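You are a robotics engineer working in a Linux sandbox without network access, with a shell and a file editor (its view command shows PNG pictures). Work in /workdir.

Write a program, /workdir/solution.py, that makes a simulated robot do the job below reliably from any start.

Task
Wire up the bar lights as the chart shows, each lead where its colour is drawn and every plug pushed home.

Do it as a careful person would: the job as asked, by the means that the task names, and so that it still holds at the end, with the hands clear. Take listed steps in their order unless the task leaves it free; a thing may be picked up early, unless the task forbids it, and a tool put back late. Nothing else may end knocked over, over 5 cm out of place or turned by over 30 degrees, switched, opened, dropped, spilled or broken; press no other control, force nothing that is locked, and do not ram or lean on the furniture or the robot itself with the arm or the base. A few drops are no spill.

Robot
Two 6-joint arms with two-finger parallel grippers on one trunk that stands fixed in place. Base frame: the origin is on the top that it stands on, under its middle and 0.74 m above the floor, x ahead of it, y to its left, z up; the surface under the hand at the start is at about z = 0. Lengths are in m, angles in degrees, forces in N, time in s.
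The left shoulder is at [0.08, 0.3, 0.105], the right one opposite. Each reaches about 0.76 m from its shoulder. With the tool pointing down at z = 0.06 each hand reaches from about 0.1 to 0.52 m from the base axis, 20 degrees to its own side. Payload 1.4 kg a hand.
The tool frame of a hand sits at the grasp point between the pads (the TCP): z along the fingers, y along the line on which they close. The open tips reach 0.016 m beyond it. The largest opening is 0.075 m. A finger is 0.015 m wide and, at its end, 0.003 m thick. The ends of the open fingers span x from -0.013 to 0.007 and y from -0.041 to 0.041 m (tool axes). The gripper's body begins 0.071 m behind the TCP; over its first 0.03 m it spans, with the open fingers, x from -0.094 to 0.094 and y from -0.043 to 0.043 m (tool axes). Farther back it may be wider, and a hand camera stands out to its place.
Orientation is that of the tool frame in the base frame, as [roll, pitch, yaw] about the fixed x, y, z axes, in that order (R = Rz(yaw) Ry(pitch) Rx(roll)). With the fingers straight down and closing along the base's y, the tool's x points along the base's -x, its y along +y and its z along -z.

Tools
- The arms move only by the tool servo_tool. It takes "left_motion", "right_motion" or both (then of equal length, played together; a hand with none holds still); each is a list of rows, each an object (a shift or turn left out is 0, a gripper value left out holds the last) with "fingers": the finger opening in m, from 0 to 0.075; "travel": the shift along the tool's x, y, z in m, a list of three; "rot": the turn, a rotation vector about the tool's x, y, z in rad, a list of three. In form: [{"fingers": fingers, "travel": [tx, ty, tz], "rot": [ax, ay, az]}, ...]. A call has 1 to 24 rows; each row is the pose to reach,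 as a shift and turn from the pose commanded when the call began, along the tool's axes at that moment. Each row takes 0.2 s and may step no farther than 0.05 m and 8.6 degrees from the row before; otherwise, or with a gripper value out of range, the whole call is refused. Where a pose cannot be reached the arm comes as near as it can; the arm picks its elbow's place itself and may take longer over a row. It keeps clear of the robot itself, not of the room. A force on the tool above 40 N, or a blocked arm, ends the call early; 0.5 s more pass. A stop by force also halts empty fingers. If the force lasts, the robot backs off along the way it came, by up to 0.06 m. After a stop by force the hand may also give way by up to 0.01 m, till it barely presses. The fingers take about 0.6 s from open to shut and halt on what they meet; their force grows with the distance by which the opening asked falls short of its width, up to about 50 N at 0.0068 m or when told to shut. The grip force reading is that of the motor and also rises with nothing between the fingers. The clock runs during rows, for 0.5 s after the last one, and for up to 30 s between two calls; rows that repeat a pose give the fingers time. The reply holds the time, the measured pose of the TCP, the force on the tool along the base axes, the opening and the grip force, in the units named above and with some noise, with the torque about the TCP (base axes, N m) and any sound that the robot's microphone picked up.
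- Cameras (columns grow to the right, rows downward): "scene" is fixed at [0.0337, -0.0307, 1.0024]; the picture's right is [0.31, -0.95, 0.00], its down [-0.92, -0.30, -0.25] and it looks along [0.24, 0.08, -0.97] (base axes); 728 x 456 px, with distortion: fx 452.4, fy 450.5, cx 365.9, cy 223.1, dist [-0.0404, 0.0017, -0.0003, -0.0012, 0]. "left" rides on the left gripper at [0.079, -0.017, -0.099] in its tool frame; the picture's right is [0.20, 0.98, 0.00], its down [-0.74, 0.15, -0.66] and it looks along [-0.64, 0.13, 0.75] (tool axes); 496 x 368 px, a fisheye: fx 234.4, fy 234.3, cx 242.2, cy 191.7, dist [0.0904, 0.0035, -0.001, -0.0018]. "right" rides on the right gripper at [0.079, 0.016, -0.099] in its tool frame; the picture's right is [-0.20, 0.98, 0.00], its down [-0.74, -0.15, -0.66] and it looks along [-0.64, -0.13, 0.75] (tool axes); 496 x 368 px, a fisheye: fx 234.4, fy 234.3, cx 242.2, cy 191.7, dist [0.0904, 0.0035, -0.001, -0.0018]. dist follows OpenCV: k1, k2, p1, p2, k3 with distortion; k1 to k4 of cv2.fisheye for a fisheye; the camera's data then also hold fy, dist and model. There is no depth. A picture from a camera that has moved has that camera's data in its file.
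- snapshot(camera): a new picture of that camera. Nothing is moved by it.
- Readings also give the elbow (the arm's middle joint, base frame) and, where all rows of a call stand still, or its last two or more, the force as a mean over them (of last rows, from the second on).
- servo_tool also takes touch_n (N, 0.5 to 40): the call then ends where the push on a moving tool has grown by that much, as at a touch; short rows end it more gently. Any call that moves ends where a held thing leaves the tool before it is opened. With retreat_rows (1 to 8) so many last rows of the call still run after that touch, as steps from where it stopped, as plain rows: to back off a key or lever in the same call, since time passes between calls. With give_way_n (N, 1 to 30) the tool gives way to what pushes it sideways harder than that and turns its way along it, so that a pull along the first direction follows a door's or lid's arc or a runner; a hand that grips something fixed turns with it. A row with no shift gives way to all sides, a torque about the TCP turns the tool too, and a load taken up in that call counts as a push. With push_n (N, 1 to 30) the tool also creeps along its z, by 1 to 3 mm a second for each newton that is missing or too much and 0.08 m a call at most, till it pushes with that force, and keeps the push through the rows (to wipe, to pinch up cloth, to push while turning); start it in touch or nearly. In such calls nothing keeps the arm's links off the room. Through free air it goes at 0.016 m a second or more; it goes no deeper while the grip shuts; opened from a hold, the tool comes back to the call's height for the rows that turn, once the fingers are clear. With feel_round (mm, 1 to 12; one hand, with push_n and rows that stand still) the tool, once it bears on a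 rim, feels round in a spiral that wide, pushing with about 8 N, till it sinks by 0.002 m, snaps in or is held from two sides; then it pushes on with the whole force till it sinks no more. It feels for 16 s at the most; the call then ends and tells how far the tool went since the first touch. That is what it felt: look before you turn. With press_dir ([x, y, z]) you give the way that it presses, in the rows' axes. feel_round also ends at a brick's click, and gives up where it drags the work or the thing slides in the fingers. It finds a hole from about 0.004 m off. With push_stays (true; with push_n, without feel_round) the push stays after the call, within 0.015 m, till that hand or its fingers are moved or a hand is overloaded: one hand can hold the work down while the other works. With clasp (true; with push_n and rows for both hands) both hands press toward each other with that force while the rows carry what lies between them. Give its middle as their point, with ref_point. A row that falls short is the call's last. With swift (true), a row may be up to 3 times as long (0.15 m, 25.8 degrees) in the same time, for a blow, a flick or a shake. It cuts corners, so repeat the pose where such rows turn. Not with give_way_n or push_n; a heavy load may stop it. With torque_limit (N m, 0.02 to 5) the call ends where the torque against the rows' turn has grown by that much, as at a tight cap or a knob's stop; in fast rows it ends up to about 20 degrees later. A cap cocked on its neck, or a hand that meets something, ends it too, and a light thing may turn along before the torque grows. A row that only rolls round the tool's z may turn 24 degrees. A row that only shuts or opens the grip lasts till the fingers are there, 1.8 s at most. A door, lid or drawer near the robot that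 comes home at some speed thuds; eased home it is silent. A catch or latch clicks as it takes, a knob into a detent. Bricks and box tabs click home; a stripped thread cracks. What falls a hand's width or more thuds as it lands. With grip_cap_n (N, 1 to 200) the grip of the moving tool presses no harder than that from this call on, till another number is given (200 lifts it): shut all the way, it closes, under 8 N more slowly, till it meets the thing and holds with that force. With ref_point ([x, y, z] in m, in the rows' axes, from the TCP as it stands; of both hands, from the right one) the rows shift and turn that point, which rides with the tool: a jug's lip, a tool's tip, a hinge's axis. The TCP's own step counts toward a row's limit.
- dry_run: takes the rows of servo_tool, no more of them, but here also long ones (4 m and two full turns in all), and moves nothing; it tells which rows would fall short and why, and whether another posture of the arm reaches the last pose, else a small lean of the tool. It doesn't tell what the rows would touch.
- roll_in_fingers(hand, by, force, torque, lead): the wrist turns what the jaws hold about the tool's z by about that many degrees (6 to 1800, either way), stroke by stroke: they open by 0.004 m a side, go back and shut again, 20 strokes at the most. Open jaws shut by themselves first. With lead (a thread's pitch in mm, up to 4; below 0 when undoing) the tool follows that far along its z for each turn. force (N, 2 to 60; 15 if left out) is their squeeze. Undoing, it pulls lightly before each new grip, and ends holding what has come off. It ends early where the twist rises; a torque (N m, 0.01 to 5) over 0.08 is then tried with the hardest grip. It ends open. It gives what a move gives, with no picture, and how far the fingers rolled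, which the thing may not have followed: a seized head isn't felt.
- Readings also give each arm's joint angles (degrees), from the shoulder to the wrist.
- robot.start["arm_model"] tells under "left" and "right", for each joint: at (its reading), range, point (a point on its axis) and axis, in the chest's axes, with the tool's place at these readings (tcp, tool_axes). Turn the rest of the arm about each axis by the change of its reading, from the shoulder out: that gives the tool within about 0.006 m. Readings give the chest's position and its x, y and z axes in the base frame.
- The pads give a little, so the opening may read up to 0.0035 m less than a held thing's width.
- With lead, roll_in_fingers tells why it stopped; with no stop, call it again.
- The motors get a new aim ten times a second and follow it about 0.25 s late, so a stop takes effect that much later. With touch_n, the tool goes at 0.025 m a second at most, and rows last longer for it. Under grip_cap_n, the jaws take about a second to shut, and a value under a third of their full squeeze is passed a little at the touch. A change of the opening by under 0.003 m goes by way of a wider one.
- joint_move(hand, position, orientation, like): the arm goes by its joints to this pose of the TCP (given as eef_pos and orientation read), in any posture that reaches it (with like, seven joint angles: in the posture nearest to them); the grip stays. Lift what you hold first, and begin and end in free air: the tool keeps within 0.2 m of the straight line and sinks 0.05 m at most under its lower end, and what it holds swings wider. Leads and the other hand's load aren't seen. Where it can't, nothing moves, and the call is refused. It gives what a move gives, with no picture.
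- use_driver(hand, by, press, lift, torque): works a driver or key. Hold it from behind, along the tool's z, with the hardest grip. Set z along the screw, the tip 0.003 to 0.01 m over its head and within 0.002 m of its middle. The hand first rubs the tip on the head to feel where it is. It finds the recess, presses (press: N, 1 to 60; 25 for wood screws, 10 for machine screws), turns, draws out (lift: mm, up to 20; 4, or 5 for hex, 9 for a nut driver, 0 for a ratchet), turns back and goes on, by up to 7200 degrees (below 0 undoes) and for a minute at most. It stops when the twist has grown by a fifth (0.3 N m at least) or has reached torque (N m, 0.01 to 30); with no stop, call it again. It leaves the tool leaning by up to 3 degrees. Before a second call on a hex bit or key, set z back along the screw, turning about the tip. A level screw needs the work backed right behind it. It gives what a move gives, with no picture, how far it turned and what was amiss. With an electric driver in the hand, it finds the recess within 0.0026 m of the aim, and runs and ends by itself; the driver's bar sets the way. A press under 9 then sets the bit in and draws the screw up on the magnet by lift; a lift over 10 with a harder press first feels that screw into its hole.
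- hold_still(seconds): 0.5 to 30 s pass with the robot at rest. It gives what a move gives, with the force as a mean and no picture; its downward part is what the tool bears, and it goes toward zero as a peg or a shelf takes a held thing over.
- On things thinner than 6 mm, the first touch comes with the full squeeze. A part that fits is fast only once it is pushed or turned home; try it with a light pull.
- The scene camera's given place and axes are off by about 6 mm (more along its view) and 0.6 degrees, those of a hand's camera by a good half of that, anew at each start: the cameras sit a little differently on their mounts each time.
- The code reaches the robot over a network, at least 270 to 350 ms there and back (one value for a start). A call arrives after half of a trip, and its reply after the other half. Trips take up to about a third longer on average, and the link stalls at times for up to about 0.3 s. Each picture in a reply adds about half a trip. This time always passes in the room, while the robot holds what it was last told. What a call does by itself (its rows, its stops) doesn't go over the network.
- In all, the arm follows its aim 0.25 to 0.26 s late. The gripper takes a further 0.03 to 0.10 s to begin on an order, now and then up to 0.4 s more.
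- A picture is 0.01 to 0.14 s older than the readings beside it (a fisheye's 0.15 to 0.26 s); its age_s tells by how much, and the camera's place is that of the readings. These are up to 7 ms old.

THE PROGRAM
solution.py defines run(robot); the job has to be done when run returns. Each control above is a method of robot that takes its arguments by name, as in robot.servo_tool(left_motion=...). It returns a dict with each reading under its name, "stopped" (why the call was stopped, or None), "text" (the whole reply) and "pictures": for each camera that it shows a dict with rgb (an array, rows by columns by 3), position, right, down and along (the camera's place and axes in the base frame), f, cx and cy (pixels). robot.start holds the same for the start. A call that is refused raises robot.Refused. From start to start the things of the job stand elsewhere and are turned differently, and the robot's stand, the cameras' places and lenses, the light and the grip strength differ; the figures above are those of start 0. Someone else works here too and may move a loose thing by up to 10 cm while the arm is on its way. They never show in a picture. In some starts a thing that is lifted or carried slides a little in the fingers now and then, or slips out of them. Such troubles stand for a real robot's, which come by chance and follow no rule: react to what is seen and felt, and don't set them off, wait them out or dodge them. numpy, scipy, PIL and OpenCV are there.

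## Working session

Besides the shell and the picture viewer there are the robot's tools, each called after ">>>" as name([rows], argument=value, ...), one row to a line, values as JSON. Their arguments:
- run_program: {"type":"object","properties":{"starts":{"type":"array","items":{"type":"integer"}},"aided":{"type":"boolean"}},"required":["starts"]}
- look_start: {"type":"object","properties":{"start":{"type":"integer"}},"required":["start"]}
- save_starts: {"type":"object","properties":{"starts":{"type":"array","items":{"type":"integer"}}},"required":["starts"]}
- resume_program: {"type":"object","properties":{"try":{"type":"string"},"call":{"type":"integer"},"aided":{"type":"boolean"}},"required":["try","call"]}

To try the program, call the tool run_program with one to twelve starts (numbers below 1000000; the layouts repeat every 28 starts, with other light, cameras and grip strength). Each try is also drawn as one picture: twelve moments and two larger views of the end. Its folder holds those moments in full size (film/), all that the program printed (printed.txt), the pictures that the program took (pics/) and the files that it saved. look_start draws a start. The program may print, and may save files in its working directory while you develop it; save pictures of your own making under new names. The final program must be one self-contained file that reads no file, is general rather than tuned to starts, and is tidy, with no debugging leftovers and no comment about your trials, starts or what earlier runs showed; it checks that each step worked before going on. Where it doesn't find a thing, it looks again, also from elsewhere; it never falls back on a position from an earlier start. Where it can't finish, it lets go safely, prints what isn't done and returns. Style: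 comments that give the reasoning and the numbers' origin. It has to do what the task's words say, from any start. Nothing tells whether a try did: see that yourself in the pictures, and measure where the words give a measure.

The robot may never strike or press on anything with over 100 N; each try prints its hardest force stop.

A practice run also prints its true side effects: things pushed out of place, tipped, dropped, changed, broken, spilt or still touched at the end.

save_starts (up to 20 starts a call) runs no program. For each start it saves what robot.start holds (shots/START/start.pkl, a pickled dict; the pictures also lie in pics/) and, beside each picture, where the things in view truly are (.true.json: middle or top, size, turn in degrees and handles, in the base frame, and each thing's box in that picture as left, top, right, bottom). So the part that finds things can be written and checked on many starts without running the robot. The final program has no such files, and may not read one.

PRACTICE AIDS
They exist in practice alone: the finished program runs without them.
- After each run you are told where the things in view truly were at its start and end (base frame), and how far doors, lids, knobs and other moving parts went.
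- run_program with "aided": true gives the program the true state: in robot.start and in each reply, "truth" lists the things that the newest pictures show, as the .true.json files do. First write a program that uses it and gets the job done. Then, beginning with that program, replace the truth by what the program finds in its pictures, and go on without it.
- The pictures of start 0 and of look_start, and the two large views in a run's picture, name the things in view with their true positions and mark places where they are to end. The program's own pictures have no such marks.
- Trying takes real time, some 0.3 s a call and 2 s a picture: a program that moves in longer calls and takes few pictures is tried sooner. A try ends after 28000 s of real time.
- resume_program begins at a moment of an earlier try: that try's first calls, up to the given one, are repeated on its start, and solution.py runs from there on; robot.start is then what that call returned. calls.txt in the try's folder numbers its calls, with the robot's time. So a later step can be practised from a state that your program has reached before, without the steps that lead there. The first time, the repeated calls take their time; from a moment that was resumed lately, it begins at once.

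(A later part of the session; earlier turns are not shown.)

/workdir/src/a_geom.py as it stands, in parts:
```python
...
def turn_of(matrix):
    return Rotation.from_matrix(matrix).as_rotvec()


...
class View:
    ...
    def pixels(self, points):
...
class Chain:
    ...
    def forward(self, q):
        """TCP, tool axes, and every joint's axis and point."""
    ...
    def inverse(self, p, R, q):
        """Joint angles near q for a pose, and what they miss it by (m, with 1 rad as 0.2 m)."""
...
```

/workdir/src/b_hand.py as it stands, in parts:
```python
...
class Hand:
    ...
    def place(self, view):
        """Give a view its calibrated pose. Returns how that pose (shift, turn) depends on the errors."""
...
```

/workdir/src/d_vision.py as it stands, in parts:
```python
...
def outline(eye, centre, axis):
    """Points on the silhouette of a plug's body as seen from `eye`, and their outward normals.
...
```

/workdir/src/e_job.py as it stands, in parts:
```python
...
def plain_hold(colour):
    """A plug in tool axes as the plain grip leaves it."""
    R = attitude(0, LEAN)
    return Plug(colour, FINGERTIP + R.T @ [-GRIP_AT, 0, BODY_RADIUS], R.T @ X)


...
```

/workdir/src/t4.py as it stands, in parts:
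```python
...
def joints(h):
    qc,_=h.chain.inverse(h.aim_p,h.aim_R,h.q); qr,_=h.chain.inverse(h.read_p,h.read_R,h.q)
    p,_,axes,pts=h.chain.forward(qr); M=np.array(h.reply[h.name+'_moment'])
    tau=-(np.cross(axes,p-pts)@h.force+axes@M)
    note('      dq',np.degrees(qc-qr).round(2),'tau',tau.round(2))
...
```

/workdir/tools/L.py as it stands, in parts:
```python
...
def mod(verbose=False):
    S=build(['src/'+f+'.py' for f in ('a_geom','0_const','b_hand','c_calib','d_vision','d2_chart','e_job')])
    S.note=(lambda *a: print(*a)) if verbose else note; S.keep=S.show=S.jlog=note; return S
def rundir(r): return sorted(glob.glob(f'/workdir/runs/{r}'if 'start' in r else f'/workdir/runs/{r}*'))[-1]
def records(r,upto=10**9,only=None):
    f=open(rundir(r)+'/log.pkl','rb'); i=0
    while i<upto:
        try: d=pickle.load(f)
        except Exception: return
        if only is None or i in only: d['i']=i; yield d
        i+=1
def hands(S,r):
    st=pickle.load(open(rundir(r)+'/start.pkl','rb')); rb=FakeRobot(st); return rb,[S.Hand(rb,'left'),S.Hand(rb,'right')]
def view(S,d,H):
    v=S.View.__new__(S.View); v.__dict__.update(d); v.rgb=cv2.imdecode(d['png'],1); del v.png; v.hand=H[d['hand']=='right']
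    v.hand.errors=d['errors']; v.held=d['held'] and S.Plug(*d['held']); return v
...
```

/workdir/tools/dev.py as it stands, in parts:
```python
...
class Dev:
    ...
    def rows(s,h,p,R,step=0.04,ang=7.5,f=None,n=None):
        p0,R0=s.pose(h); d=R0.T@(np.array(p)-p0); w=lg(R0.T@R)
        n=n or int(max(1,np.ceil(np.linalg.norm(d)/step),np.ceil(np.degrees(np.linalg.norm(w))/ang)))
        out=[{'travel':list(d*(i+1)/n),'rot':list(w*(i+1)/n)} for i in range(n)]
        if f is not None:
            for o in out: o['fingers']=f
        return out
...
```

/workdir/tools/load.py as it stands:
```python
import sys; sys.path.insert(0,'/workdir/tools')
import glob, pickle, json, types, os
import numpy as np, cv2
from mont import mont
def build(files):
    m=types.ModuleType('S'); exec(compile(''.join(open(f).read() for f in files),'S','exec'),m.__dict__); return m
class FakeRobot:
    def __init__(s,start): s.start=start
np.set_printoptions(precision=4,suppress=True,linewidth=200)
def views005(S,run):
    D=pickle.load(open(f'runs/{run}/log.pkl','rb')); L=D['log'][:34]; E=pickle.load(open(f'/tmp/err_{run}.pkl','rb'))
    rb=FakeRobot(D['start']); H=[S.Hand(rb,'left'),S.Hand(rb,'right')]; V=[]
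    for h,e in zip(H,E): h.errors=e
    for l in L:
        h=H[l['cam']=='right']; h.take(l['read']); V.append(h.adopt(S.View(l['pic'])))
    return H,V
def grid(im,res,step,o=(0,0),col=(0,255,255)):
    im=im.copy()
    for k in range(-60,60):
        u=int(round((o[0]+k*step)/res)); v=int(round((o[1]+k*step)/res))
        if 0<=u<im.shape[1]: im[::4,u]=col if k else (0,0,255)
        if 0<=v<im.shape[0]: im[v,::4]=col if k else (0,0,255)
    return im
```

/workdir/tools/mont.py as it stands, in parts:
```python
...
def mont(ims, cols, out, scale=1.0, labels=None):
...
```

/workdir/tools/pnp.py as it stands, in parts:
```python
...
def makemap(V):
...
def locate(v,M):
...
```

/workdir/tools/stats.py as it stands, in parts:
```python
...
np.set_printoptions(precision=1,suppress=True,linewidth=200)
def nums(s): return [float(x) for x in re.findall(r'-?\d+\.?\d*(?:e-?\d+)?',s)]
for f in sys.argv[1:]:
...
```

```bash
cd /workdir && python3 tools/L.py 013_start0 z 20-22 23 33-36 46 48 57 58 75-78; cat > /tmp/j.py <<'E'
import sys; sys.path.insert(0,'/workdir/tools')
from L import *
S=mod(); np.set_printoptions(precision=1,suppress=True,linewidth=200)
for r in ('013_start0','013_start14'):
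    rb,H=hands(S,r); f=open(rundir(r)+'/joints.pkl','rb')
    while True:
        try: d=pickle.load(f)
        except EOFError: break
        h=H[d['hand']=='right']; p,R,g=d['rows'][-1]
        dp=(p-d['read'][0])*1000; da=np.degrees(np.linalg.norm(S.turn_of(R@d['read'][1].T)))
        if d['stopped'] or abs(d['force'][0])>10:
            q=h.chain.inverse(p,R,d['q'])[0]
            print(r,d['call'],d['hand'],len(d['rows']),dp,round(np.linalg.norm(dp),1),round(da,1),np.degrees(q-d['q']),d['force'],str(d['stopped'])[:50])
E
python3 /tmp/j.py
```

```text
013_start0 57 left 4 [39.8 -0.5 14.6] 42.4 8.8 [-2.   0.5 -1.4 -6.2  4.  -0.1] [-11.    2.6  -0.7] None
013_start0 58 left 2 [67.5  2.8 34.5] 75.9 16.6 [ -3.1  -0.5  -1.4 -11.6   8.    0. ] [-15.1   4.2  -1.1] None
013_start0 59 left 2 [87.9  7.8 52.3] 102.6 22.5 [ -4.   -0.7  -2.1 -15.4  10.9  -0. ] [-14.1  -4.6   2.8] None
013_start0 60 left 2 [110.4  14.6  72.3] 132.8 29.2 [ -5.2  -0.8  -2.9 -19.7  14.   -0.1] [-29.8  10.8  -2.3] None
013_start0 61 left 2 [131.   23.3  92.9] 162.3 36.0 [ -6.3  -1.   -3.5 -24.3  17.3   0. ] [-29.8   4.7  -2.6] None
013_start0 101 left 3 [71.1 19.7 38.6] 83.3 16.1 [-4.  -0.6 -1.1 -8.8  9.1  0.2] [-14.7   2.8  -1.1] None
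013_start0 102 left 2 [109.8  28.1  63. ] 129.7 26.2 [ -5.6  -0.2  -2.5 -14.5  15.2   0.5] [-3.8  5.1 -1.4] stopped in row 2 (left hand): the arm was blocked;
013_start0 171 right 3 [65.5  5.9 50.5] 83.0 17.5 [ -1.1  -0.8  -2.8 -13.6   3.    0.1] [-12.6   0.5   2.3] None
013_start0 172 right 2 [93.4  6.9 78.4] 122.2 26.0 [ -1.7  -1.   -3.8 -20.5   4.8   0.2] [ 1.6  0.4 -2.4] stopped in row 2 (right hand): the arm was blocked
013_start0 240 left 4 [23.4 -0.3 20.4] 31.0 9.3 [-0.6 -2.7  2.5 -8.8  2.8  0. ] [-11.4   2.7   0.6] None
013_start0 241 left 3 [58.7 -6.2 45.4] 74.5 19.2 [ -1.4  -2.3   1.5 -17.3   5.2  -0.1] [-11.2  -1.3   3. ] None
013_start0 242 left 2 [79.9 -6.  69.2] 105.9 26.1 [ -2.2  -2.6   0.7 -22.8   7.   -0.1] [-23.1   4.4   1.5] None
013_start0 243 left 2 [98.7 -4.2 95.2] 137.2 33.2 [ -2.8  -2.8  -0.2 -28.1   9.    0.1] [-30.1   6.1  -1. ] None
013_start0 244 left 2 [120.9  -0.3 124.2] 173.3 41.9 [ -3.3  -2.9  -1.2 -34.7  12.8   0.5] [ 0.6  0.9 -1. ] stopped in row 2 (left hand): the arm was blocked;
013_start0 254 left 5 [62.5 -6.9 47.1] 78.5 16.2 [ -2.3  -0.4  -2.9 -12.3   3.1  -0.5] [-18.4   4.2  -3.4] None
013_start0 255 left 2 [84.9 -7.  70.8] 110.8 23.6 [ -2.7  -0.4  -3.9 -17.8   5.6   0.2] [-15.5  -1.9   0.4] None
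013_start0 256 left 2 [110.1  -4.4  99.1] 148.2 32.3 [ -3.4  -0.6  -4.9 -24.4   9.    0.4] [ 0.7  0.6 -3.5] stopped in row 2 (left hand): the arm was blocked;
013_start0 266 left 5 [61.6 -8.  47. ] 77.9 16.1 [ -1.8  -0.3  -3.  -12.1   3.8  -0.4] [-17.8   4.   -2.5] None
013_start0 267 left 2 [84.2 -7.6 70.6] 110.1 23.3 [ -2.5  -0.5  -4.  -17.6   5.9  -0.3] [-20.2   4.   -4.2] None
013_start0 268 left 2 [108.9  -5.8  99.2] 147.4 32.0 [ -3.1  -0.6  -4.9 -24.2   9.2   0.3] [ 1.9  0.7 -3. ] stopped in row 2 (left hand): the arm was blocked;
013_start14 95 right 4 [36.5  1.5 21.1] 42.2 9.2 [-1.9  0.2 -1.  -7.1  3.4 -0.1] [-11.3  -3.3   0.3] None
013_start14 111 right 4 [35.4  0.4 19.6] 40.4 8.7 [-2.   0.4 -1.3 -6.4  3.4 -0. ] [-10.3  -2.9   0.1] None
013_start14 123 right 4 [35.9  3.5 20.3] 41.3 9.0 [-1.9  0.5 -1.5 -6.8  2.9  0.2] [-11.2  -1.8   1.2] None
013_start14 126 right 4 [36.2  3.2 20.5] 41.7 8.8 [-2.1  0.4 -1.4 -6.9  2.4 -0. ] [-11.3  -1.6   1.7] None
013_start14 153 right 2 [61.5 -0.1 40.3] 73.5 16.0 [ -2.7  -0.5  -1.9 -11.1   6.9   0.1] [-15.1  -4.1  -2.1] None
013_start14 154 right 2 [79.7 -3.8 60. ] 99.8 21.8 [ -3.4  -0.6  -2.9 -14.5   9.7  -0. ] [-18.3  -4.2  -3.3] None
013_start14 155 right 2 [100.7  -9.1  81.5] 129.9 28.5 [ -4.4  -0.8  -3.7 -19.3  12.8  -0.1] [-19.3  -0.2  -0.5] None
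013_start14 156 right 2 [125.7 -18.4 106.2] 165.6 37.2 [ -5.4  -1.   -4.2 -25.3  17.8  -0.2] [ 0.4 -0.3 -3.4] stopped in row 2 (right hand): the arm was blocked
013_start14 202 right 4 [39.5  7.9 22.3] 46.0 9.2 [-1.4  1.  -2.2 -7.7  0.3  0.1] [-13.1  -1.6  -0.3] None
013_start14 211 right 4 [39.8  8.9 21.2] 45.9 9.2 [-1.3  1.1 -2.2 -7.8  0.4  0.1] [-11.9  -2.6   0.9] None
013_start14 261 right 4 [33.6  7.5 22.4] 41.0 8.2 [-1.3  0.8 -2.2 -6.6  0.1  0.4] [-11.1  -0.5   1.6] None
013_start14 273 right 4 [46.1 10.  32.1] 57.1 11.5 [-1.4  0.7 -2.6 -9.2  0.9  0.3] [-10.4   2.6   2.6] None
013_start14 276 right 4 [46.1  9.9 34.5] 58.4 12.0 [-1.5  0.2 -2.5 -9.4  0.6  0.2] [-13.2  -1.1  -2.1] None
```

View /workdir/v/a.png

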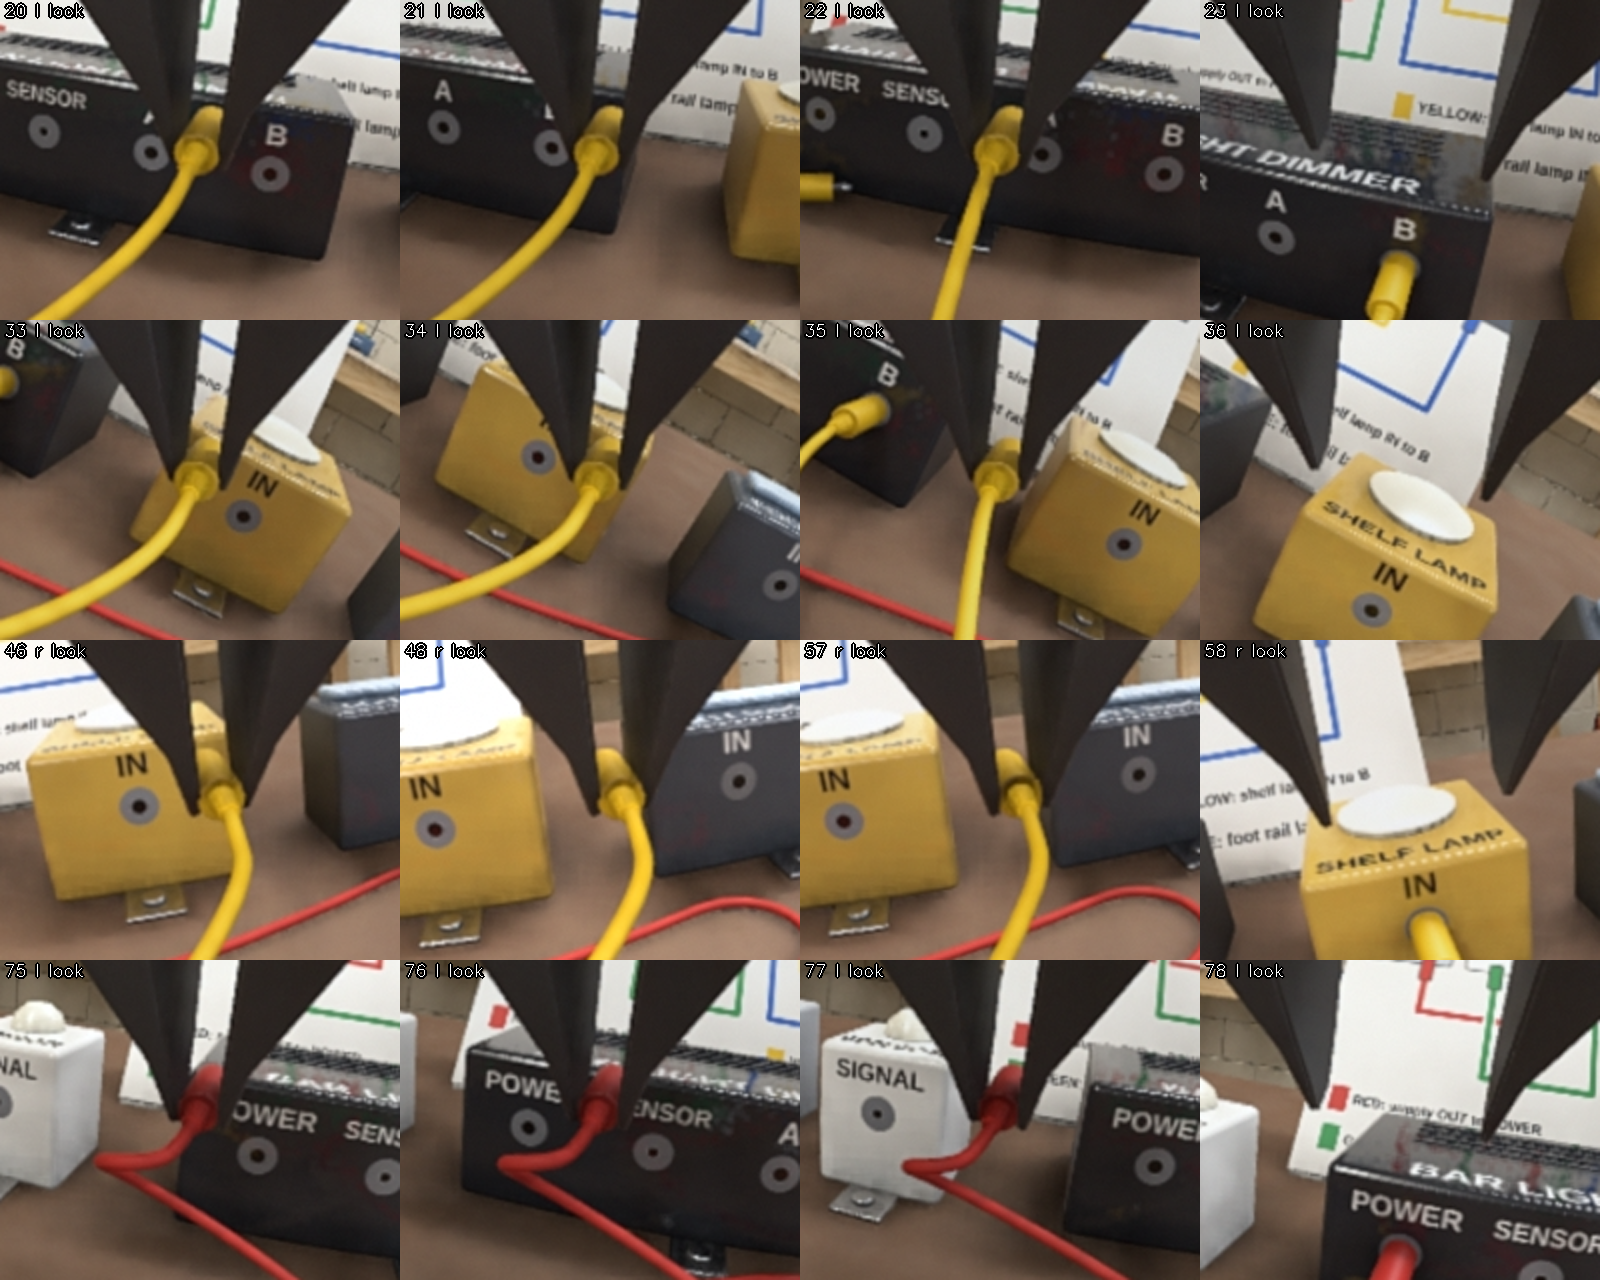

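```bash
cd /workdir && cat src/t_head.py src/t4.py; sed -n 98,106p runs/013_start0/calls.txt; grep -v "^   loose" runs/013_start0/log.txt | grep -v "^  low\|^  down\|^  lifted" | cut -c1-170 | sed -n 231,330p
```

```text
import pickle, time
LOG=[]; TXT=open('log.txt','w',buffering=1)
np.set_printoptions(precision=4,suppress=True,linewidth=200)
def note(*a): print(*a,file=TXT)
def show(h,tag):
    r=h.reply; p,R=h.pose
    ex=[f'{a}: {b}' for a,b in r.items() if a not in('text','truth','pictures','t') and b is not None and not a.startswith(('left_','right_','chest')) and 'allow a turn' not in a]
    note(f"{tag:10s} t={r['t']} p={(p*1000).round(1)} lag={((h.aim_p-h.read_p)*1000).round(1)} {np.degrees(turn_of(h.aim_R@h.read_R.T)).round(1)} F={h.force} gap={h.gap} g={r[h.name+'_grip_force']}",ex or '')
def keep(v,tag):
    LOG.append(dict(tag=tag,hand=v.hand.name,**{k:x for k,x in v.__dict__.items() if k not in('hand','free','colour_maps')})); return v
def truth(robot,name):
    return [(t['centre']) for t in robot.snapshot(camera='scene').get('truth',[]) if t['name']==name]
class _R:
    def __init__(s,robot,n):
        s.__dict__['r']=robot; s.__dict__['start']=pickle.load(open(f'/workdir/shots/{n}/start.pkl','rb'))
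    def __getattr__(s,k): return getattr(s.r,k)
def resumed(robot,n,errs):
    H=[Hand(_R(robot,n),x) for x in ('left','right')]
    for h,e in zip(H,errs):
        h.errors=e; h.take(robot.start); h.aim_p,h.aim_R=h.read_p,h.read_R; h.aim_gap=0 if h.gap<0.014 else h.gap
    return H
KP=np.array([80,80,80,10,10,10.])
def loaded(h,p,R,point,F):
    rp,rR,q,_=h.to_read(p,R,h.q)
    _,_,axes,pts=h.chain.forward(q)
    tau=np.cross(axes,point-pts)@F
    p0,R0,_,_=h.chain.forward(q); p1,R1,_,_=h.chain.forward(q+tau/KP)
    return p1,R1
def joints(h):
    qc,_=h.chain.inverse(h.aim_p,h.aim_R,h.q); qr,_=h.chain.inverse(h.read_p,h.read_R,h.q)
    p,_,axes,pts=h.chain.forward(qr); M=np.array(h.reply[h.name+'_moment'])
    tau=-(np.cross(axes,p-pts)@h.force+axes@M)
    note('      dq',np.degrees(qc-qr).round(2),'tau',tau.round(2))
def glide(h,p,R,n=1):
    sw=turn_of(h.aim_R.T@R); c=max(n,int(max(np.linalg.norm(p-h.aim_p)/0.02,np.degrees(np.linalg.norm(sw))/5))+1)
    h.send([(h.aim_p+(p-h.aim_p)*k/c,h.aim_R@turn(sw*k/c),0) for k in range(1,c+1)])
def run(robot):
  try:
    h=resumed(robot,0,pickle.load(open('/tmp/err_005_start0.pkl','rb')))[0]
    S=np.array([0.4508,0.056,0.0366]); p,R=h.pose; tip=R.T@(S-[0.006,0,0]-p); R=attitude(0,33); S=S+[0,0.0005,0.001]
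    def at(): p,Rr=h.pose; return (p+Rr@tip-S)
    for oy,oz in [(0,0),(1.5,0),(-1.5,0),(0,1.5),(0,-1.5),(2.5,0),(-2.5,0),(0,2.5),(0,-2.5),(3.5,0),(-3.5,0),(0,3.5),(0,-3.5)]:
        o=np.array([0,oy,oz])/1000; lag=np.zeros(3); tr=[]
        for d in (-0.016,-0.011,-0.007,-0.004,-0.001):
            a,B=loaded(h,S+o+[d,0,0]-R@tip+lag,R,S,0*X); glide(h,a,B,2)
            if d>-0.015: lag=lag+(0.9 if d<-0.01 else 0.5)*(o+[d,0,0]-at())
            tr.append((at()*1000).round(1))
        for d,F in [(0.003,0),(0.006,3),(0.008,6)]:
            a,B=loaded(h,S+o+[d,0,0]-R@tip+lag,R,S,F*X); glide(h,a,B,2); tr.append((at()*1000).round(1))
        note((oy,oz),*tr[2:],h.force,[k for k in h.reply if 'heard' in k])
        for F in (0,-3,-6):
            a,B=loaded(h,S+o+[-0.008,0,0]-R@tip,R,S,F*X); glide(h,a,B,2)
            if at()[0]<-0.002: break
  finally:
    pickle.dump(LOG,open('log.pkl','wb'))
98 154.9 s servo_tool
99 156.7 s servo_tool
100 158.4 s servo_tool
101 159.8 s servo_tool
102 161.6 s servo_tool
103 162.6 s servo_tool
104 164.5 s servo_tool
105 166.2 s servo_tool
106 167.5 s servo_tool
    eased [ 0.508 -0.565  1.134] [-1.  -0.6  0.9] False
  [view 78 l look c=249] [426.1 110.5 108.9]
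   standing out red 0.95 2.749 [-1.7 -0.9 -0. ] 0.633
    push 12 [-2.9 -2.1 -2.9] [-18.4   4.2  -3.4] False [ 0.8 -1.8  1.2]
    push 17 [-4.1 -2.2 -3.9] [-15.5  -1.9   0.4] False [ 0.7 -1.9  0.8]
      ** call 256 440.0 ['stopped: stopped in row 2 (left hand): the arm was blocked; the commanded pose is now the measured one']
    eased [-0.  -1.5 -1.8] [-2.9  0.4  0.4] False
  [view 79 l look c=261] [423.3 110.  110.6]
   standing out red 0.95 1.33 [ 0.67  -0.077  0.013] 0.6
    push 12 [-3.6 -1.8 -1.9] [-17.8   4.   -2.5] False [ 0.3 -1.6  1.1]
    push 17 [-4.6 -1.7 -2.9] [-20.2   4.   -4.2] False [ 0.4 -1.9  1.1]
      ** call 268 456.2 ['stopped: stopped in row 2 (left hand): the arm was blocked; the commanded pose is now the measured one']
    eased [-0.831 -0.995 -0.596] [-2.   0.  -1.1] False
  [view 80 l look c=273] [424.5 108.4 110.4]
   standing out red 0.95 1.192 [0.808 0.018 0.016] 0.667
== socket 1 from the left (red) try 1 plug [0.365 0.026 0.006] 171.979 socket [0.45 0.34 0.04]
  grip left (0.004, 20, 0, 180, 0.03) 1.55
  [view 81 l look c=275] [375.7  24.4  80.7]
!! SETBACK the plug isn't where it was
  [view 82 l look c=278] [380.4  22.9  88. ]
== socket 1 from the left (red) try 2 plug [0.384 0.064 0.006] 140.432 socket [0.45 0.34 0.04]
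  grip left (-0.01, 20, 12, 180, 0.03) 1.49
  [view 83 l look c=280] [371.9  58.5  79.9]
  grip left (-0.01, 6, 12, 180, 0.03) 1.52
  [view 84 l look c=282] [376.7  51.2  80.9]
  grip left (-0.01, 6, 12, 180, 0.03) 1.52
  [view 85 l low c=284] [383.7  58.1  40.4]
   stereo [-0.684  0.006  1.246] [-0.019 -0.007] 0.567 [386.5  61.3   7.7]
   tip [382.3  65.9   5. ] off [ 2.6 -2.   0.1]
  shut    t=482.2 c=287 p=[383.9  62.7  18.6] lag=[-8.3  2.2 -6.2] F=[ 1.2 -0.9  2.9] gap=0.0119
   hold [-6.7  0.   1.9] -172.102
  spot [0.329 0.1   0.006] 30.0 0.4
  [view 86 l look c=290] [337.  102.   75.7]
  spot [0.329 0.1   0.006] 30.0 0.38
  laid    t=493.9 c=291 p=[339.9 100.7  20.5] lag=[-8.2  0.7 -5.3] F=[ 0.  -1.2  3.8] gap=0.0119
  [view 87 l look c=294] [334.8 103.5  75. ]
!! SETBACK the plug isn't where it was laid
  [view 88 l look c=297] [337.7 102.7  84.3]
== socket 2 from the left (green) try 1 plug [0.282 0.023 0.006] -76.275 socket [0.45  0.224 0.039]
  grip left (-0.01, 35.0, 0, 0, 0.021) 0.9
  [view 89 l look c=299] [284.8  36.2  75.9]
  grip left (-0.01, 35.0, 0, 0, 0.03) 0.0
  [view 90 l low c=301] [286.3  29.6  32.9]
   stereo [-1.1  3.6  3. ] [ 0.692 -0.041] 0.855 [281.3  20.8   9.5]
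   tip [282.4  29.7   2.9] off [ 2.6 -0.7 -0.2]
  shut    t=509.1 c=303 p=[278.2  32.8  19.1] lag=[-7.9  3.3 -3. ] F=[1.  0.  3.4] gap=0.0113
   hold [-1.9  0.   0.4] 36.003
  [view 91 l look c=306] [390.3 247.8  79.5]
   held fit [0.133 0.148 0.094] [ 0.837 -0.132] 0.5
   ring [ 0.   -1.4  -0.01]
  spot [0.349 0.22  0.006] 0.0 0.26
  [view 92 l look c=308] [342.6 219.5  76.3]
  spot [0.349 0.2   0.006] 0.0 0.24
  laid    t=522.9 c=309 p=[342.4 198.9  17.5] lag=[-5.9  0.9 -3.9] F=[-1.1  0.8  3.6] gap=0.0113
  [view 93 l look c=312] [339.8 198.7  74.5]
  grip left (-0.01, 35.0, 0, 0, 0.03) 0.0
  [view 94 l look c=314] [345.5 198.   76.6]
  grip left (-0.01, 35.0, 0, 0, 0.03) 0.0
  [view 95 l low c=316] [348.3 198.8  35. ]
   stereo [-2.5 -0.3  2. ] [ 0.238 -0.022] 0.883 [354.  199.    8.5]
   tip [345.8 200.1   1. ] off [ 1.265  0.702 -1.113]
  shut    t=533.7 c=318 p=[341.2 200.5  17.4] lag=[-6.8  0.7 -3.8] F=[-1.6  0.4  2.4] gap=0.0114
   hold [-1.5  0.   0.8] 36.836
  spot [0.349 0.24  0.006] 0.0 0.26
  [view 96 l look c=321] [339.7 239.9  76. ]
  spot [0.349 0.16  0.006] -30.0 0.28
Traceback (most recent call last):
  File "solution.py", line 1464, in run
    try: _run(_Spy(robot))
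         ~~~~^^^^^^^^^^^^^
  File "solution.py", line 1422, in run
    job.wire_up()
    ~~~~~~~~~~~^^
  File "solution.py", line 1407, in wire_up
    self.next_step(colours)
    ~~~~~~~~~~~~~~^^^^^^^^^
  File "solution.py", line 1368, in next_step
    self.connect(plug, socket)
    ~~~~~~~~~~~~^^^^^^^^^^^^^^
  File "solution.py", line 1337, in connect
    plug = self.lay_down(hand, socket)
  File "solution.py", line 1205, in lay_down
    self.look(hand)
    ~~~~~~~~~^^^^^^
  File "solution.py", line 998, in look
    view = hand.look()
  File "solution.py", line 260, in look
    view = View(self.robot.snapshot(camera=self.name)['pictures'][self.name])
                ~~~~~~~~~~~~~~~~~~~^^^^^^^^^^^^^^^^^^
  File "solution.py", line 1454, in snapshot
    if time.time()-T0>LIMIT[0] or NC[0]>LIMIT[1]: raise RuntimeError('dev cut-off')
                                                  ^^^^^^^^^^^^^^^^^^^^^^^^^^^^^^^^^
RuntimeError: dev cut-off

END real 792.731 cpu 109.835
```

```bash
cd /workdir && grep -v "^   loose" runs/013_start14/log.txt | grep -v "^  low\|^  down\|^  lifted\|^   tip\|^  shut" | cut -c1-150 | head -150
```

```text
chart Counter({('red', 'green', 'red', 'green', 'blue', 'yellow', 'yellow', 'blue'): 269, ('red', 'green', 'red', 'red', 'green', 'blue', 'yellow', 'y
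survey 0.831 [[ 0.449  0.24   0.04 ]
 [ 0.451  0.125  0.039]
 [ 0.451  0.009  0.04 ]
 [ 0.451 -0.043  0.039]
 [ 0.451 -0.095  0.039]
 [ 0.451 -0.147  0.039]
 [ 0.45  -0.274  0.039]
 [ 0.45  -0.4    0.039]] ('red', 'green', 'red', 'green', 'blue', 'yellow', 'yellow', 'blue') [array([ 0.007, -0.02 ,  0.021,  0.04 ,  0.024,  0.087, 
== socket 6 from the left (yellow) try 1 plug [0.387 0.016 0.006] -80.954 socket [ 0.451 -0.147  0.039]
  grip left (-0.01, 35.0, 0, 0, 0.03) 1.1
  [view 18 l look c=40] [384.1  32.2  74.8]
  grip left (-0.01, 35.0, 0, 0, 0.03) 1.0
  [view 19 l low c=42] [385.   29.9  34.3]
   stereo [-0.13  -0.166 -0.072] [ 0.141 -0.002] 0.867 [387.2  15.1   6.4]
   hold [-0.424  0.    -0.129] 35.133
  spot [ 0.351 -0.06   0.006] 0.0 0.27
  [view 20 l look c=47] [339.3 -60.6  76.7]
  spot [ 0.351 -0.06   0.006] 0.0 0.23
  laid    t=89.6 c=48 p=[337.4 -58.8  17.6] lag=[-0.4 -1.2 -2.8] F=[-0.9  4.   0.6] gap=0.0111
  [view 21 l look c=51] [337.2 -58.   72. ]
== socket 3 from the left (red) try 1 plug [ 0.407 -0.111  0.006] 109.279 socket [0.451 0.009 0.04 ]
  grip left (-0.01, 20, 0, 180, 0.03) 1.46
  [view 22 l look c=53] [ 406.4 -104.1   79. ]
  grip left (-0.01, 35.0, 0, 180, 0.03) 1.49
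  [view 23 l look c=55] [408.4 -98.9  75.3]
  grip left (-0.01, 20, 0, 180, 0.03) 1.45
  [view 24 l look c=57] [405.3 -99.2  72.4]
  grip left (-0.01, 35.0, 0, 180, 0.03) 1.49
  [view 25 l look c=59] [ 405.5 -101.6   76.9]
!! SETBACK no steady view of the plug
  [view 26 l look c=62] [ 405.2 -101.5   84.8]
== socket 3 from the left (red) try 2 plug [ 0.409 -0.11   0.006] 109.508 socket [0.451 0.009 0.04 ]
  grip left (-0.01, 20, 0, 180, 0.03) 1.46
  [view 27 l look c=64] [ 407.5 -101.4   79.2]
  grip left (-0.01, 20, 0, 180, 0.03) 1.46
  [view 28 l low c=66] [ 406.3 -102.6   29.3]
   stereo [ 0.196 -0.553 -0.673] [0.03  0.008] 0.767 [ 409.6 -113.1    5.8]
   hold [-1.7  0.   2.1] -160.274
  spot [0.351 0.04  0.006] 60.0 0.32
  [view 29 l look c=71] [356.5  49.3  74.3]
  spot [0.351 0.04  0.006] 60.0 0.22
  laid    t=128.1 c=72 p=[356.7  48.   17.5] lag=[-0.8  0.6 -2.4] F=[0.8 0.  1.7] gap=0.0112
  [view 30 l look c=75] [356.1  49.5  73.1]
  grip right (-0.01, 35.0, 0, 0, 0.03) 0.12
  [view 31 r look c=78] [336.2  26.6  76.2]
  grip right (-0.01, 35.0, 0, 0, 0.03) 0.02
  [view 32 r low c=80] [339.5  33.8  34.9]
   stereo [-0.167 -0.191  0.604] [-0.6   -0.041] 0.783 [337.4  45.9   7.1]
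   hold [0.483 0.    0.509] 35.289
  [view 33 r look c=85] [389.5 -15.6  77.9]
   held fit [ 0.175  0.266 -0.281] [4.7 0.1] 0.25
   held refit [-5.5  2.5 -0.1] [ 9.2 -0.2] 0.5
  [view 34 r look c=87] [394.1  36.3  73.1]
   held fit [-0.21  -0.387  0.046] [0.554 0.123] 0.5
  [view 35 r look c=89] [395.2 -53.9  71.4]
   held fit [0.068 0.119 0.001] [0.021 0.041] 0.5
   ring [ 0.  -2.2  0.5]
    near 0.016 [17.1  1.7  1.4]
    near 0.011 [13.4  0.9  1.4]
    near 0.006 [ 5.6 -0.1 -1.3]
    near 0.002 [2.1 0.1 0.3]
    touch [ 0.292 -0.182  1.441] [-4.5 -1.6 -0.3]
    6N [-3.4  0.8  1. ] [-11.3  -3.3   0.3] False
    touch [-2.2 -0.2  1.6] [-4.3  0.7  2. ]
    6N [-3.7  0.4  0.7] [-5.9  2.2  1.7] False
  [view 36 r look c=101] [395.  -12.9  71.7]
   held fit [ 0.051 -0.047  0.131] [0.05  0.108] 0.5
  [view 37 r look c=103] [394.2  36.6  73.9]
   held fit [ 0.059 -0.047  0.142] [0.302 0.132] 0.5
  [view 38 r look c=105] [394.3 -55.9  71.2]
   held fit [0.095 0.131 0.039] [-0.126  0.071] 0.5
   ring [ 0.  -2.5  0.4]
    near 0.016 [15.7  1.4  0.2]
    near 0.011 [11.7 -0.2  0. ]
    near 0.006 [ 6.1  1.  -0.5]
    near 0.002 [ 2.8  0.5 -0.5]
    touch [ 0.054 -0.89   1.44 ] [-3.5 -0.9  0.8]
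    6N [-3.3 -0.1  0.7] [-10.3  -2.9   0.1] False
    touch [-2.  -0.9  1.7] [-4.5 -0.7  0.7]
    6N [-4.1 -0.3  0.9] [-9.6  0.2  1.4] False
  [view 39 r look c=117] [395.2 -14.8  71.5]
   held fit [0.137 0.075 0.156] [0.19  0.042] 0.5
   ring [ 0.    -0.188 -0.988]
    near 0.016 [17.9  2.6  1.1]
    near 0.011 [13.4  1.4  1.1]
    near 0.006 [ 6.   0.5 -0.3]
    near 0.002 [2.2 0.9 0.7]
    touch [-0.513  0.948  0.385] [-7.3 -4.3  0.1]
    6N [-4.1  1.8 -0.3] [-11.2  -1.8   1.2] False
    touch [-2.5  1.   0.4] [-4.8 -2.   0.1]
    6N [-3.8  1.7 -0.2] [-11.3  -1.6   1.7] False
  spot [0.331 0.1   0.006] 30.0 0.34
  [view 40 r look c=129] [323.4  90.4  66.7]
  spot [0.331 0.1   0.006] 30.0 0.28
  laid    t=226.9 c=130 p=[322.1  95.1  15.6] lag=[-0.2 -0.5 -5.6] F=[ 0.5 -0.2  3.2] gap=0.0113
  [view 41 r look c=133] [323.   93.8  68.4]
  grip right (-0.01, 35.0, 0, 0, 0.03) 0.05
  [view 42 r look c=135] [331.9  87.6  78. ]
  grip right (-0.01, 35.0, 0, 0, 0.03) 0.05
  [view 43 r low c=137] [330.6  87.5  36.1]
   stereo [-0.447  0.361  0.205] [ 0.285 -0.   ] 0.6 [335.4 100.2   6.7]
   hold [-0.235  0.     0.162] 35.455
  [view 44 r look c=142] [390.5 -13.6  75. ]
   held fit [-0.055  0.072 -0.245] [-0.224 -0.018] 0.5
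  [view 45 r look c=144] [389.4  38.3  78.8]
   held fit [-0.512 -0.382 -0.007] [1.266 0.118] 0.5
  [view 46 r look c=146] [391.  -55.8  76.4]
   held fit [-0.189  0.1   -0.488] [-0.824 -0.046] 0.5
   ring [ 0.  -2.1  0.6]
    near 0.016 [17.3  1.4  0.7]
    near 0.011 [12.6  0.3  0.6]
    near 0.006 [ 5.9  0.2 -0.6]
    near 0.002 [ 2.1 -0.1 -1. ]
    touch [-4.5 -0.1  0.6] [-2.6 -2.  -0.3]
    6N [-8.6  0.5  0.1] [-9.6 -3.2 -1. ] False
    push 12 [-1.7  1.1 -0.2] [-15.1  -4.1  -2.1] False [-0.247 -0.688 -0.177]
      ** call 154 258.8 ['heard']
    push 17 [-7.4  1.3 -1.1] [-18.3  -4.2  -3.3] False [ 0.4 -1.6 -0.8]
    push 22 [-8.2  2.  -1.5] [-19.3  -0.2  -0.5] False [ 0.5 -1.8 -1. ]
      ** call 156 261.8 ['stopped: stopped in row 2 (right hand): the arm was blocked; the commanded pose is now the measured one']
    eased [-1.9 -1.   0.7] [0.6 1.5 0. ] False
  [view 47 r look c=161] [430.5   4.7 109.9]
   standing out red 0.69 0.728 [-0.7  2.7 -0. ] 0.7
== socket 1 from the left (red) try 1 plug [ 0.345 -0.084  0.006] 24.872 socket [0.449 0.24  0.04 ]
  grip right (-0.003, 20, 0, 0, 0.03) 1.89
  [view 48 r look c=163] [347.7 -84.   78.8]
  grip right (-0.013000000000000001, 20, 0, -18, 0.021) 2.45
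  [view 49 r look c=165] [338.5 -86.9  76.7]
  grip right (-0.013000000000000001, 20, 0, -18, 0.021) 2.45
  [view 50 r low c=167] [338.5 -87.6  36.1]
   stereo [-3.5 -0.5  3.6] [-0.38  -0.009] 0.635 [340.4 -83.   10.1]
!! SETBACK the fingers didn't close on the plug's body alone
  [view 51 r look c=172] [337.4 -84.7  84.7]
== socket 6 from the left (yellow) try 2 plug [ 0.357 -0.026  0.006] -36.335 socket [ 0.451 -0.147  0.039]
  grip right (-0.01, 35.0, 0, 0, 0.03) 3.0
  [view 52 r look c=174] [352.5 -18.5  77.2]
  grip right (-0.01, 35.0, 0, 0, 0.03) 3.0
  [view 53 r low c=176] [353.3 -19.4  35.6]
   stereo [-3.1  2.2  2.4] [-2.  0.] 0.717 [353.4 -24.    8.9]
   hold [-3.9  0.  -2.3] 37.831
  [view 54 r look c=181] [ 395.6 -172.1   81.5]
   held fit [-1.037 -0.808 -0.04 ] [0.253 0.142] 0.5
   ring [ 0.    -1.431  0.318]
    near 0.016 [12.6  2.9 -5.2]
    near 0.011 [ 9.1  3.4 -2.7]
    near 0.006 [ 5.4  1.3 -1.1]
    near 0.002 [3.5 0.2 0.8]
    touch [-0.02   0.809 -0.022] [-6.2 -1.3  1.3]
    6N [-3.1  0.7 -0.7] [-6.1  0.7  2. ] False
```

```bash
cd /workdir && cat > /tmp/j.py <<'E'
import sys; sys.path.insert(0,'/workdir/tools')
from L import *
S=mod(); np.set_printoptions(precision=2,suppress=True,linewidth=200)
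def jl(r):
    f=open(rundir(r)+'/joints.pkl','rb'); out=[]
    while True:
        try: out.append(pickle.load(f))
        except EOFError: return out
if __name__=='__main__':
  for r in ('013_start0','013_start14'):
    rb,H=hands(S,r); J=jl(r); last={}; ok={'left':True,'right':True}; R={'left':[],'right':[]}
    for d in J:
        h=H[d['hand']=='right']
        if d['stopped']: ok[d['hand']]=False
        q=h.chain.inverse(*d['read'],d['q'])[0]
        qs=[]; qq=q
        for p,Rr,g in d['rows'][::-1]: qq=h.chain.inverse(p,Rr,qq)[0]; qs.append(qq)
        qs=qs[::-1]; prev=last.get(d['hand'],(h.first_q,h.first_q)); last[d['hand']]=(qs[-1],q)
        if ok[d['hand']] and d['read'][0][2]>0.03 and abs(d['force'][0])<5 and d['read'][0][0]<0.405: R[d['hand']].append((np.degrees(qs[-1]-q),np.degrees(qs[-1]-([prev[0]]+qs)[max(len(qs)-2,0)]),np.degrees(q-prev[1]),d['call']))
    for k,v in R.items():
        print(r,k,len(v))
        lag,mv,tot=(np.array([x[i] for x in v]) for i in range(3))
        for j in range(6):
            a=lag[(mv[:,j]>0.8),j]; b=lag[mv[:,j]<-0.8,j]; c=lag[np.abs(mv[:,j])<=0.8,j]
            print('  j',j+1,'+: %.2f±%.2f (%d)   -: %.2f±%.2f (%d)   slow: %.2f..%.2f'%(a.mean(),a.std(),len(a),b.mean(),b.std(),len(b),c.min() if len(c) else 0,c.max() if len(c) else 0))
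E
python3 /tmp/j.py 2>/dev/null; cat tools/pnp.py | head -60
```

```text
013_start0 left 22
  j 1 +: -0.01±0.07 (8)   -: -0.04±0.20 (9)   slow: -0.04..0.19
  j 2 +: 0.24±0.24 (9)   -: -0.26±0.30 (12)   slow: -0.05..-0.05
  j 3 +: 0.08±0.37 (10)   -: -0.43±0.38 (9)   slow: -0.21..0.17
  j 4 +: 0.17±0.26 (9)   -: -0.04±0.28 (8)   slow: -0.28..0.40
  j 5 +: 0.11±0.15 (6)   -: -0.25±0.21 (7)   slow: -0.45..0.03
  j 6 +: 0.15±0.15 (8)   -: -0.18±0.18 (11)   slow: -0.00..0.40
013_start0 right 26
  j 1 +: 0.10±0.23 (9)   -: -0.38±0.24 (9)   slow: -0.25..0.34
  j 2 +: -0.11±0.22 (12)   -: -0.59±0.34 (13)   slow: 0.23..0.23
  j 3 +: 0.17±0.31 (9)   -: -0.33±0.42 (14)   slow: -0.66..0.69
  j 4 +: 0.55±0.36 (14)   -: -0.03±0.43 (10)   slow: 0.57..0.95
  j 5 +: -0.14±0.21 (8)   -: -0.54±0.32 (10)   slow: -0.57..0.35
  j 6 +: 0.29±0.14 (10)   -: -0.32±0.20 (9)   slow: -0.34..0.17
013_start14 left 16
  j 1 +: 0.01±0.19 (4)   -: -0.22±0.20 (4)   slow: -0.31..0.17
  j 2 +: 0.26±0.34 (6)   -: -0.32±0.22 (8)   slow: -0.52..-0.14
  j 3 +: 0.08±0.17 (4)   -: -0.22±0.52 (9)   slow: -0.05..1.03
  j 4 +: 0.10±0.32 (8)   -: 0.00±0.36 (6)   slow: -0.83..-0.11
  j 5 +: 0.23±0.24 (3)   -: -0.32±0.16 (4)   slow: -0.23..0.22
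  j 6 +: 0.27±0.30 (4)   -: -0.39±0.27 (4)   slow: -0.24..0.22
013_start14 right 34
  j 1 +: 0.12±0.09 (10)   -: -0.13±0.18 (11)   slow: -0.19..0.15
  j 2 +: 0.26±0.25 (15)   -: -0.39±0.20 (14)   slow: -0.28..0.32
  j 3 +: 0.35±0.35 (10)   -: -0.33±0.30 (19)   slow: -0.62..-0.24
  j 4 +: 0.27±0.18 (13)   -: -0.46±0.20 (13)   slow: -0.43..0.65
  j 5 +: 0.28±0.17 (8)   -: -0.14±0.15 (10)   slow: -0.16..0.49
  j 6 +: 0.19±0.24 (10)   -: -0.07±0.19 (12)   slow: -0.29..0.42
import sys; sys.path.insert(0,'/workdir/tools')
from load import *
from scipy.optimize import least_squares
S=build(['src/a_geom.py','src/0_const.py','src/b_hand.py','src/c_calib.py','src/d_vision.py'])
def fromlog(l,H):
    v=S.View.__new__(S.View); v.__dict__.update(l); v.hand=H[l['hand']=='right']; return v
sift=cv2.SIFT_create(2000,contrastThreshold=0.01)
def feats(v):
    k,w=sift.detectAndCompute(cv2.cvtColor(v.rgb,cv2.COLOR_RGB2GRAY),v.hand.open_view(v.gap).astype(np.uint8))
    return v.bearings(np.array([a.pt for a in k])-0.25),w
def makemap(V):
    F=[feats(v) for v in V]; bf=cv2.BFMatcher(); P=[];W=[]
    for i,v in enumerate(V):
        obs={}
        for j,u in enumerate(V):
            if i==j or np.linalg.norm(u.p-v.p)<0.03: continue
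            for m,n in bf.knnMatch(F[i][1],F[j][1],k=2):
                if m.distance<0.7*n.distance:
                    a=v.R@F[i][0][m.queryIdx]; b=u.R@F[j][0][m.trainIdx]; nn=S.unit(np.cross(u.p-v.p,a))
                    if abs(nn@b)<0.005: obs.setdefault(m.queryIdx,[(v.p,a)]).append((u.p,b))
        for k,o in obs.items():
            if len(o)<4: continue
            O,D=map(np.array,zip(*o)); p=S.crossing(O,D)
            if np.linalg.norm(S.unit(p-O)-D,axis=1).max()<0.006: P.append(p); W.append(F[i][1][k])
    return np.array(P),np.array(W)
def locate(v,M):
    r,w=feats(v); bf=cv2.BFMatcher(); A=[];B=[]
    for ms in bf.knnMatch(w,M[1],k=1):
        m=ms[0]
        if m.distance<220 and np.linalg.norm(S.unit(M[0][m.trainIdx]-v.p)-v.R@r[m.queryIdx])<0.3: A.append(r[m.queryIdx]);B.append(M[0][m.trainIdx])
    A=np.array(A);B=np.array(B); x=np.zeros(6)
    def f(x): return ((S.unit(B-v.p-x[:3])-A@(S.turn(x[3:])@v.R).T)*234).ravel()
    for s in (10,3,1,0.5): x=least_squares(f,x,loss='cauchy',f_scale=s).x
    n=(np.linalg.norm(f(x).reshape(-1,3),axis=1)<1).sum()
    dR=S.turn(x[3:]); tp=v.p+x[:3]+dR@(v.tool_p-v.p)
    return tp,dR@v.tool_R,x,n
def getmap(run):
    H,V=views005(S,run)
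    f=f'/tmp/map_{run}.pkl'
    if not os.path.exists(f): pickle.dump(makemap(V),open(f,'wb'))
    return H,pickle.load(open(f,'rb'))
def lean(R): return np.degrees(np.arctan2(R[0,2],-R[2,2]))
if __name__=='__main__':
    H,M=getmap('005_start0'); print(len(M[0]))
    for run in sys.argv[1:]:
        for l in pickle.load(open(sorted(glob.glob(f'runs/{run}*'))[-1]+'/log.pkl','rb')):
            v=fromlog(l,H)
            try: tp,R,x,n=locate(v,M)
            except Exception as e: print(l['tag'],'fail'); continue
            print(f"{l['tag']:8s} model {(v.tool_p*1000).round(1)} lean {lean(v.tool_R):.1f} | seen-model {((tp-v.tool_p)*1000).round(1)} {np.degrees(x[3:]).round(1)} lean {lean(R):.1f} n={n}")
```

```bash
cd /workdir && cat > /tmp/b.py <<'E'
import sys; sys.path.insert(0,'/workdir/tools'); sys.path.insert(0,'/tmp')
from j import *
import pnp
from scipy.optimize import least_squares
for r in ('013_start0','013_start14'):
    rb,H=hands(S,r); J=jl(r); V=[view(S,d,H) for d in records(r)]
    E=[ [d for d in records(r) if d['hand']==n][-1]['errors'] for n in ('left','right')]
    for h,e in zip(H,E): h.errors=e
    for v in V: v.hand.place(v)
    # last direction of each joint's actual motion, from the commanded rows
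    state={}; dirs={}
    for d in J:
        h=H[d['hand']=='right']; qq,s,ref=state.get(d['hand'],(h.first_q,np.zeros(6),h.first_q.copy()))
        for p,R,g in d['rows']:
            qq=h.chain.inverse(p,R,qq)[0]; w=np.radians(0.3)
            new=np.clip(ref,qq-w,qq+w); s=np.clip(s+(new-ref)/np.radians(0.25),-1,1); ref=new
        state[d['hand']]=(qq,s,ref); dirs[d['call']+1]=s
    M=pnp.makemap(V[:18]); print(r,len(M[0]))
    for h in H:
        A=[];B=[];rows=[]
        for v in V:
            if v.hand is not h or v.call not in dirs: continue
            try: tp,R,x,n=pnp.locate(v,M)
            except Exception: continue
            if n<25: continue
            pt=v.tool_p+v.tool_R@[0,0,0.04]; e=x[:3]+np.cross(x[3:],pt-v.p)
            _,_,ax,pv=h.chain.forward(v.q); Jm=np.vstack([np.cross(ax,pt-pv).T,0.15*ax.T])
            A.append(Jm*dirs[v.call]); B.append(np.r_[e,0.15*x[3:]]); rows.append((v.i,n,dirs[v.call],e*1000,np.degrees(x[3:])))
        A=np.vstack(A);B=np.concatenate(B); c=np.tile(np.eye(6),(len(B)//6,1))
        sol=least_squares(lambda b:(np.hstack([A,c])@b-B)*1000,np.zeros(12),loss='soft_l1')
        mad=lambda x:1.48*np.median(np.abs(x-np.median(x,0)),0)
        print(h.name,len(B)//6,'backlash deg',np.degrees(sol.x[:6]),'before',mad(B.reshape(-1,6))*1000,'after',mad(sol.fun.reshape(-1,6)), 'bias',sol.x[6:]*1000)
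E
python3 /tmp/b.py 2>&1 | tail
```

```text
013_start0 1448
left 40 backlash deg [-0.03  0.    0.01  0.    0.02 -0.01] before [0.57 0.51 0.33 0.31 0.23 0.22] after [0.81 0.54 0.34 0.31 0.24 0.24] bias [-0.31  0.26 -0.32 -0.2   0.04 -0.2 ]
right 27 backlash deg [-0.07  0.01 -0.02 -0.03 -0.02 -0.  ] before [0.64 0.95 0.36 0.17 0.15 0.25] after [0.7  0.59 0.42 0.18 0.16 0.17] bias [ 0.09  0.14 -0.31  0.17  0.01 -0.01]
013_start14 840
left 11 backlash deg [-0.03 -0.04 -0.06  0.01  0.04 -0.03] before [0.52 0.44 0.51 0.27 0.16 0.09] after [0.33 0.34 0.15 0.36 0.37 0.2 ] bias [ 0.08 -0.26  0.29 -0.02  0.19 -0.02]
right 51 backlash deg [-0.07 -0.03 -0.04 -0.    0.02  0.  ] before [0.74 0.89 0.49 0.2  0.16 0.39] after [0.69 0.7  0.53 0.22 0.18 0.17] bias [ 0.3   0.3  -0.63 -0.07 -0.05  0.11]
```

```bash
cd /workdir && cat > tools/ov.py <<'E'
# ov.py run idx... : zoomed held views with the plain-hold outline, rings
import sys; sys.path.insert(0,'/workdir/tools')
from L import *
import re
S=mod()
def sockets(r):
    t=open(rundir(r)+'/log.txt').read(); t=t[t.rindex('\nsurvey'):]; t=t[t.index('[['):t.index(']]')]
    return np.array([float(x) for x in re.findall(r'-?\d+\.?\d*',t)]).reshape(8,3)
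if __name__=='__main__':
    r=sys.argv[1]; idx=[]
    for a in sys.argv[2:]: idx+=list(range(int(a.split('-')[0]),int(a.split('-')[-1])+1))
    rb,H=hands(S,r); ims=[]; lab=[]; K=4; SK=sockets(r)
    for d in records(r,max(idx)+1,set(idx)):
        v=view(S,d,H); c=v.pixels(v.tool_p+v.tool_R@S.plain_hold('red').centre).round().astype(int); w=50
        im=cv2.resize(v.rgb[c[1]-w:c[1]+w,c[0]-w:c[0]+w],None,fx=K,fy=K,interpolation=cv2.INTER_CUBIC)
        def dot(P,col):
            for u in np.atleast_2d(v.pixels(P)): cv2.circle(im,tuple(((u-c+w+0.5)*K-0.5).round().astype(int).tolist()),1,col,-1)
        if v.held:
            for hd,col in ((S.plain_hold('red'),(255,255,255)),(v.held,(0,255,255))):
                dot(S.outline(v.p,v.tool_p+v.tool_R@hd.centre,v.tool_R@hd.axis)[0],col)
        for s in SK: dot(s+0.008*np.array([[0,np.cos(a),np.sin(a)] for a in np.arange(0,6.28,0.4)]),(255,0,255))
        ims.append(im[::-1,::-1,::-1].copy()); lab.append(f'{v.i} {v.hand.name[0]}')
    mont(ims,4,'/workdir/v/a.png',1,lab)
E
python3 tools/ov.py 013_start14 33-36 39 44-46 54
```

```text
(no output)
```

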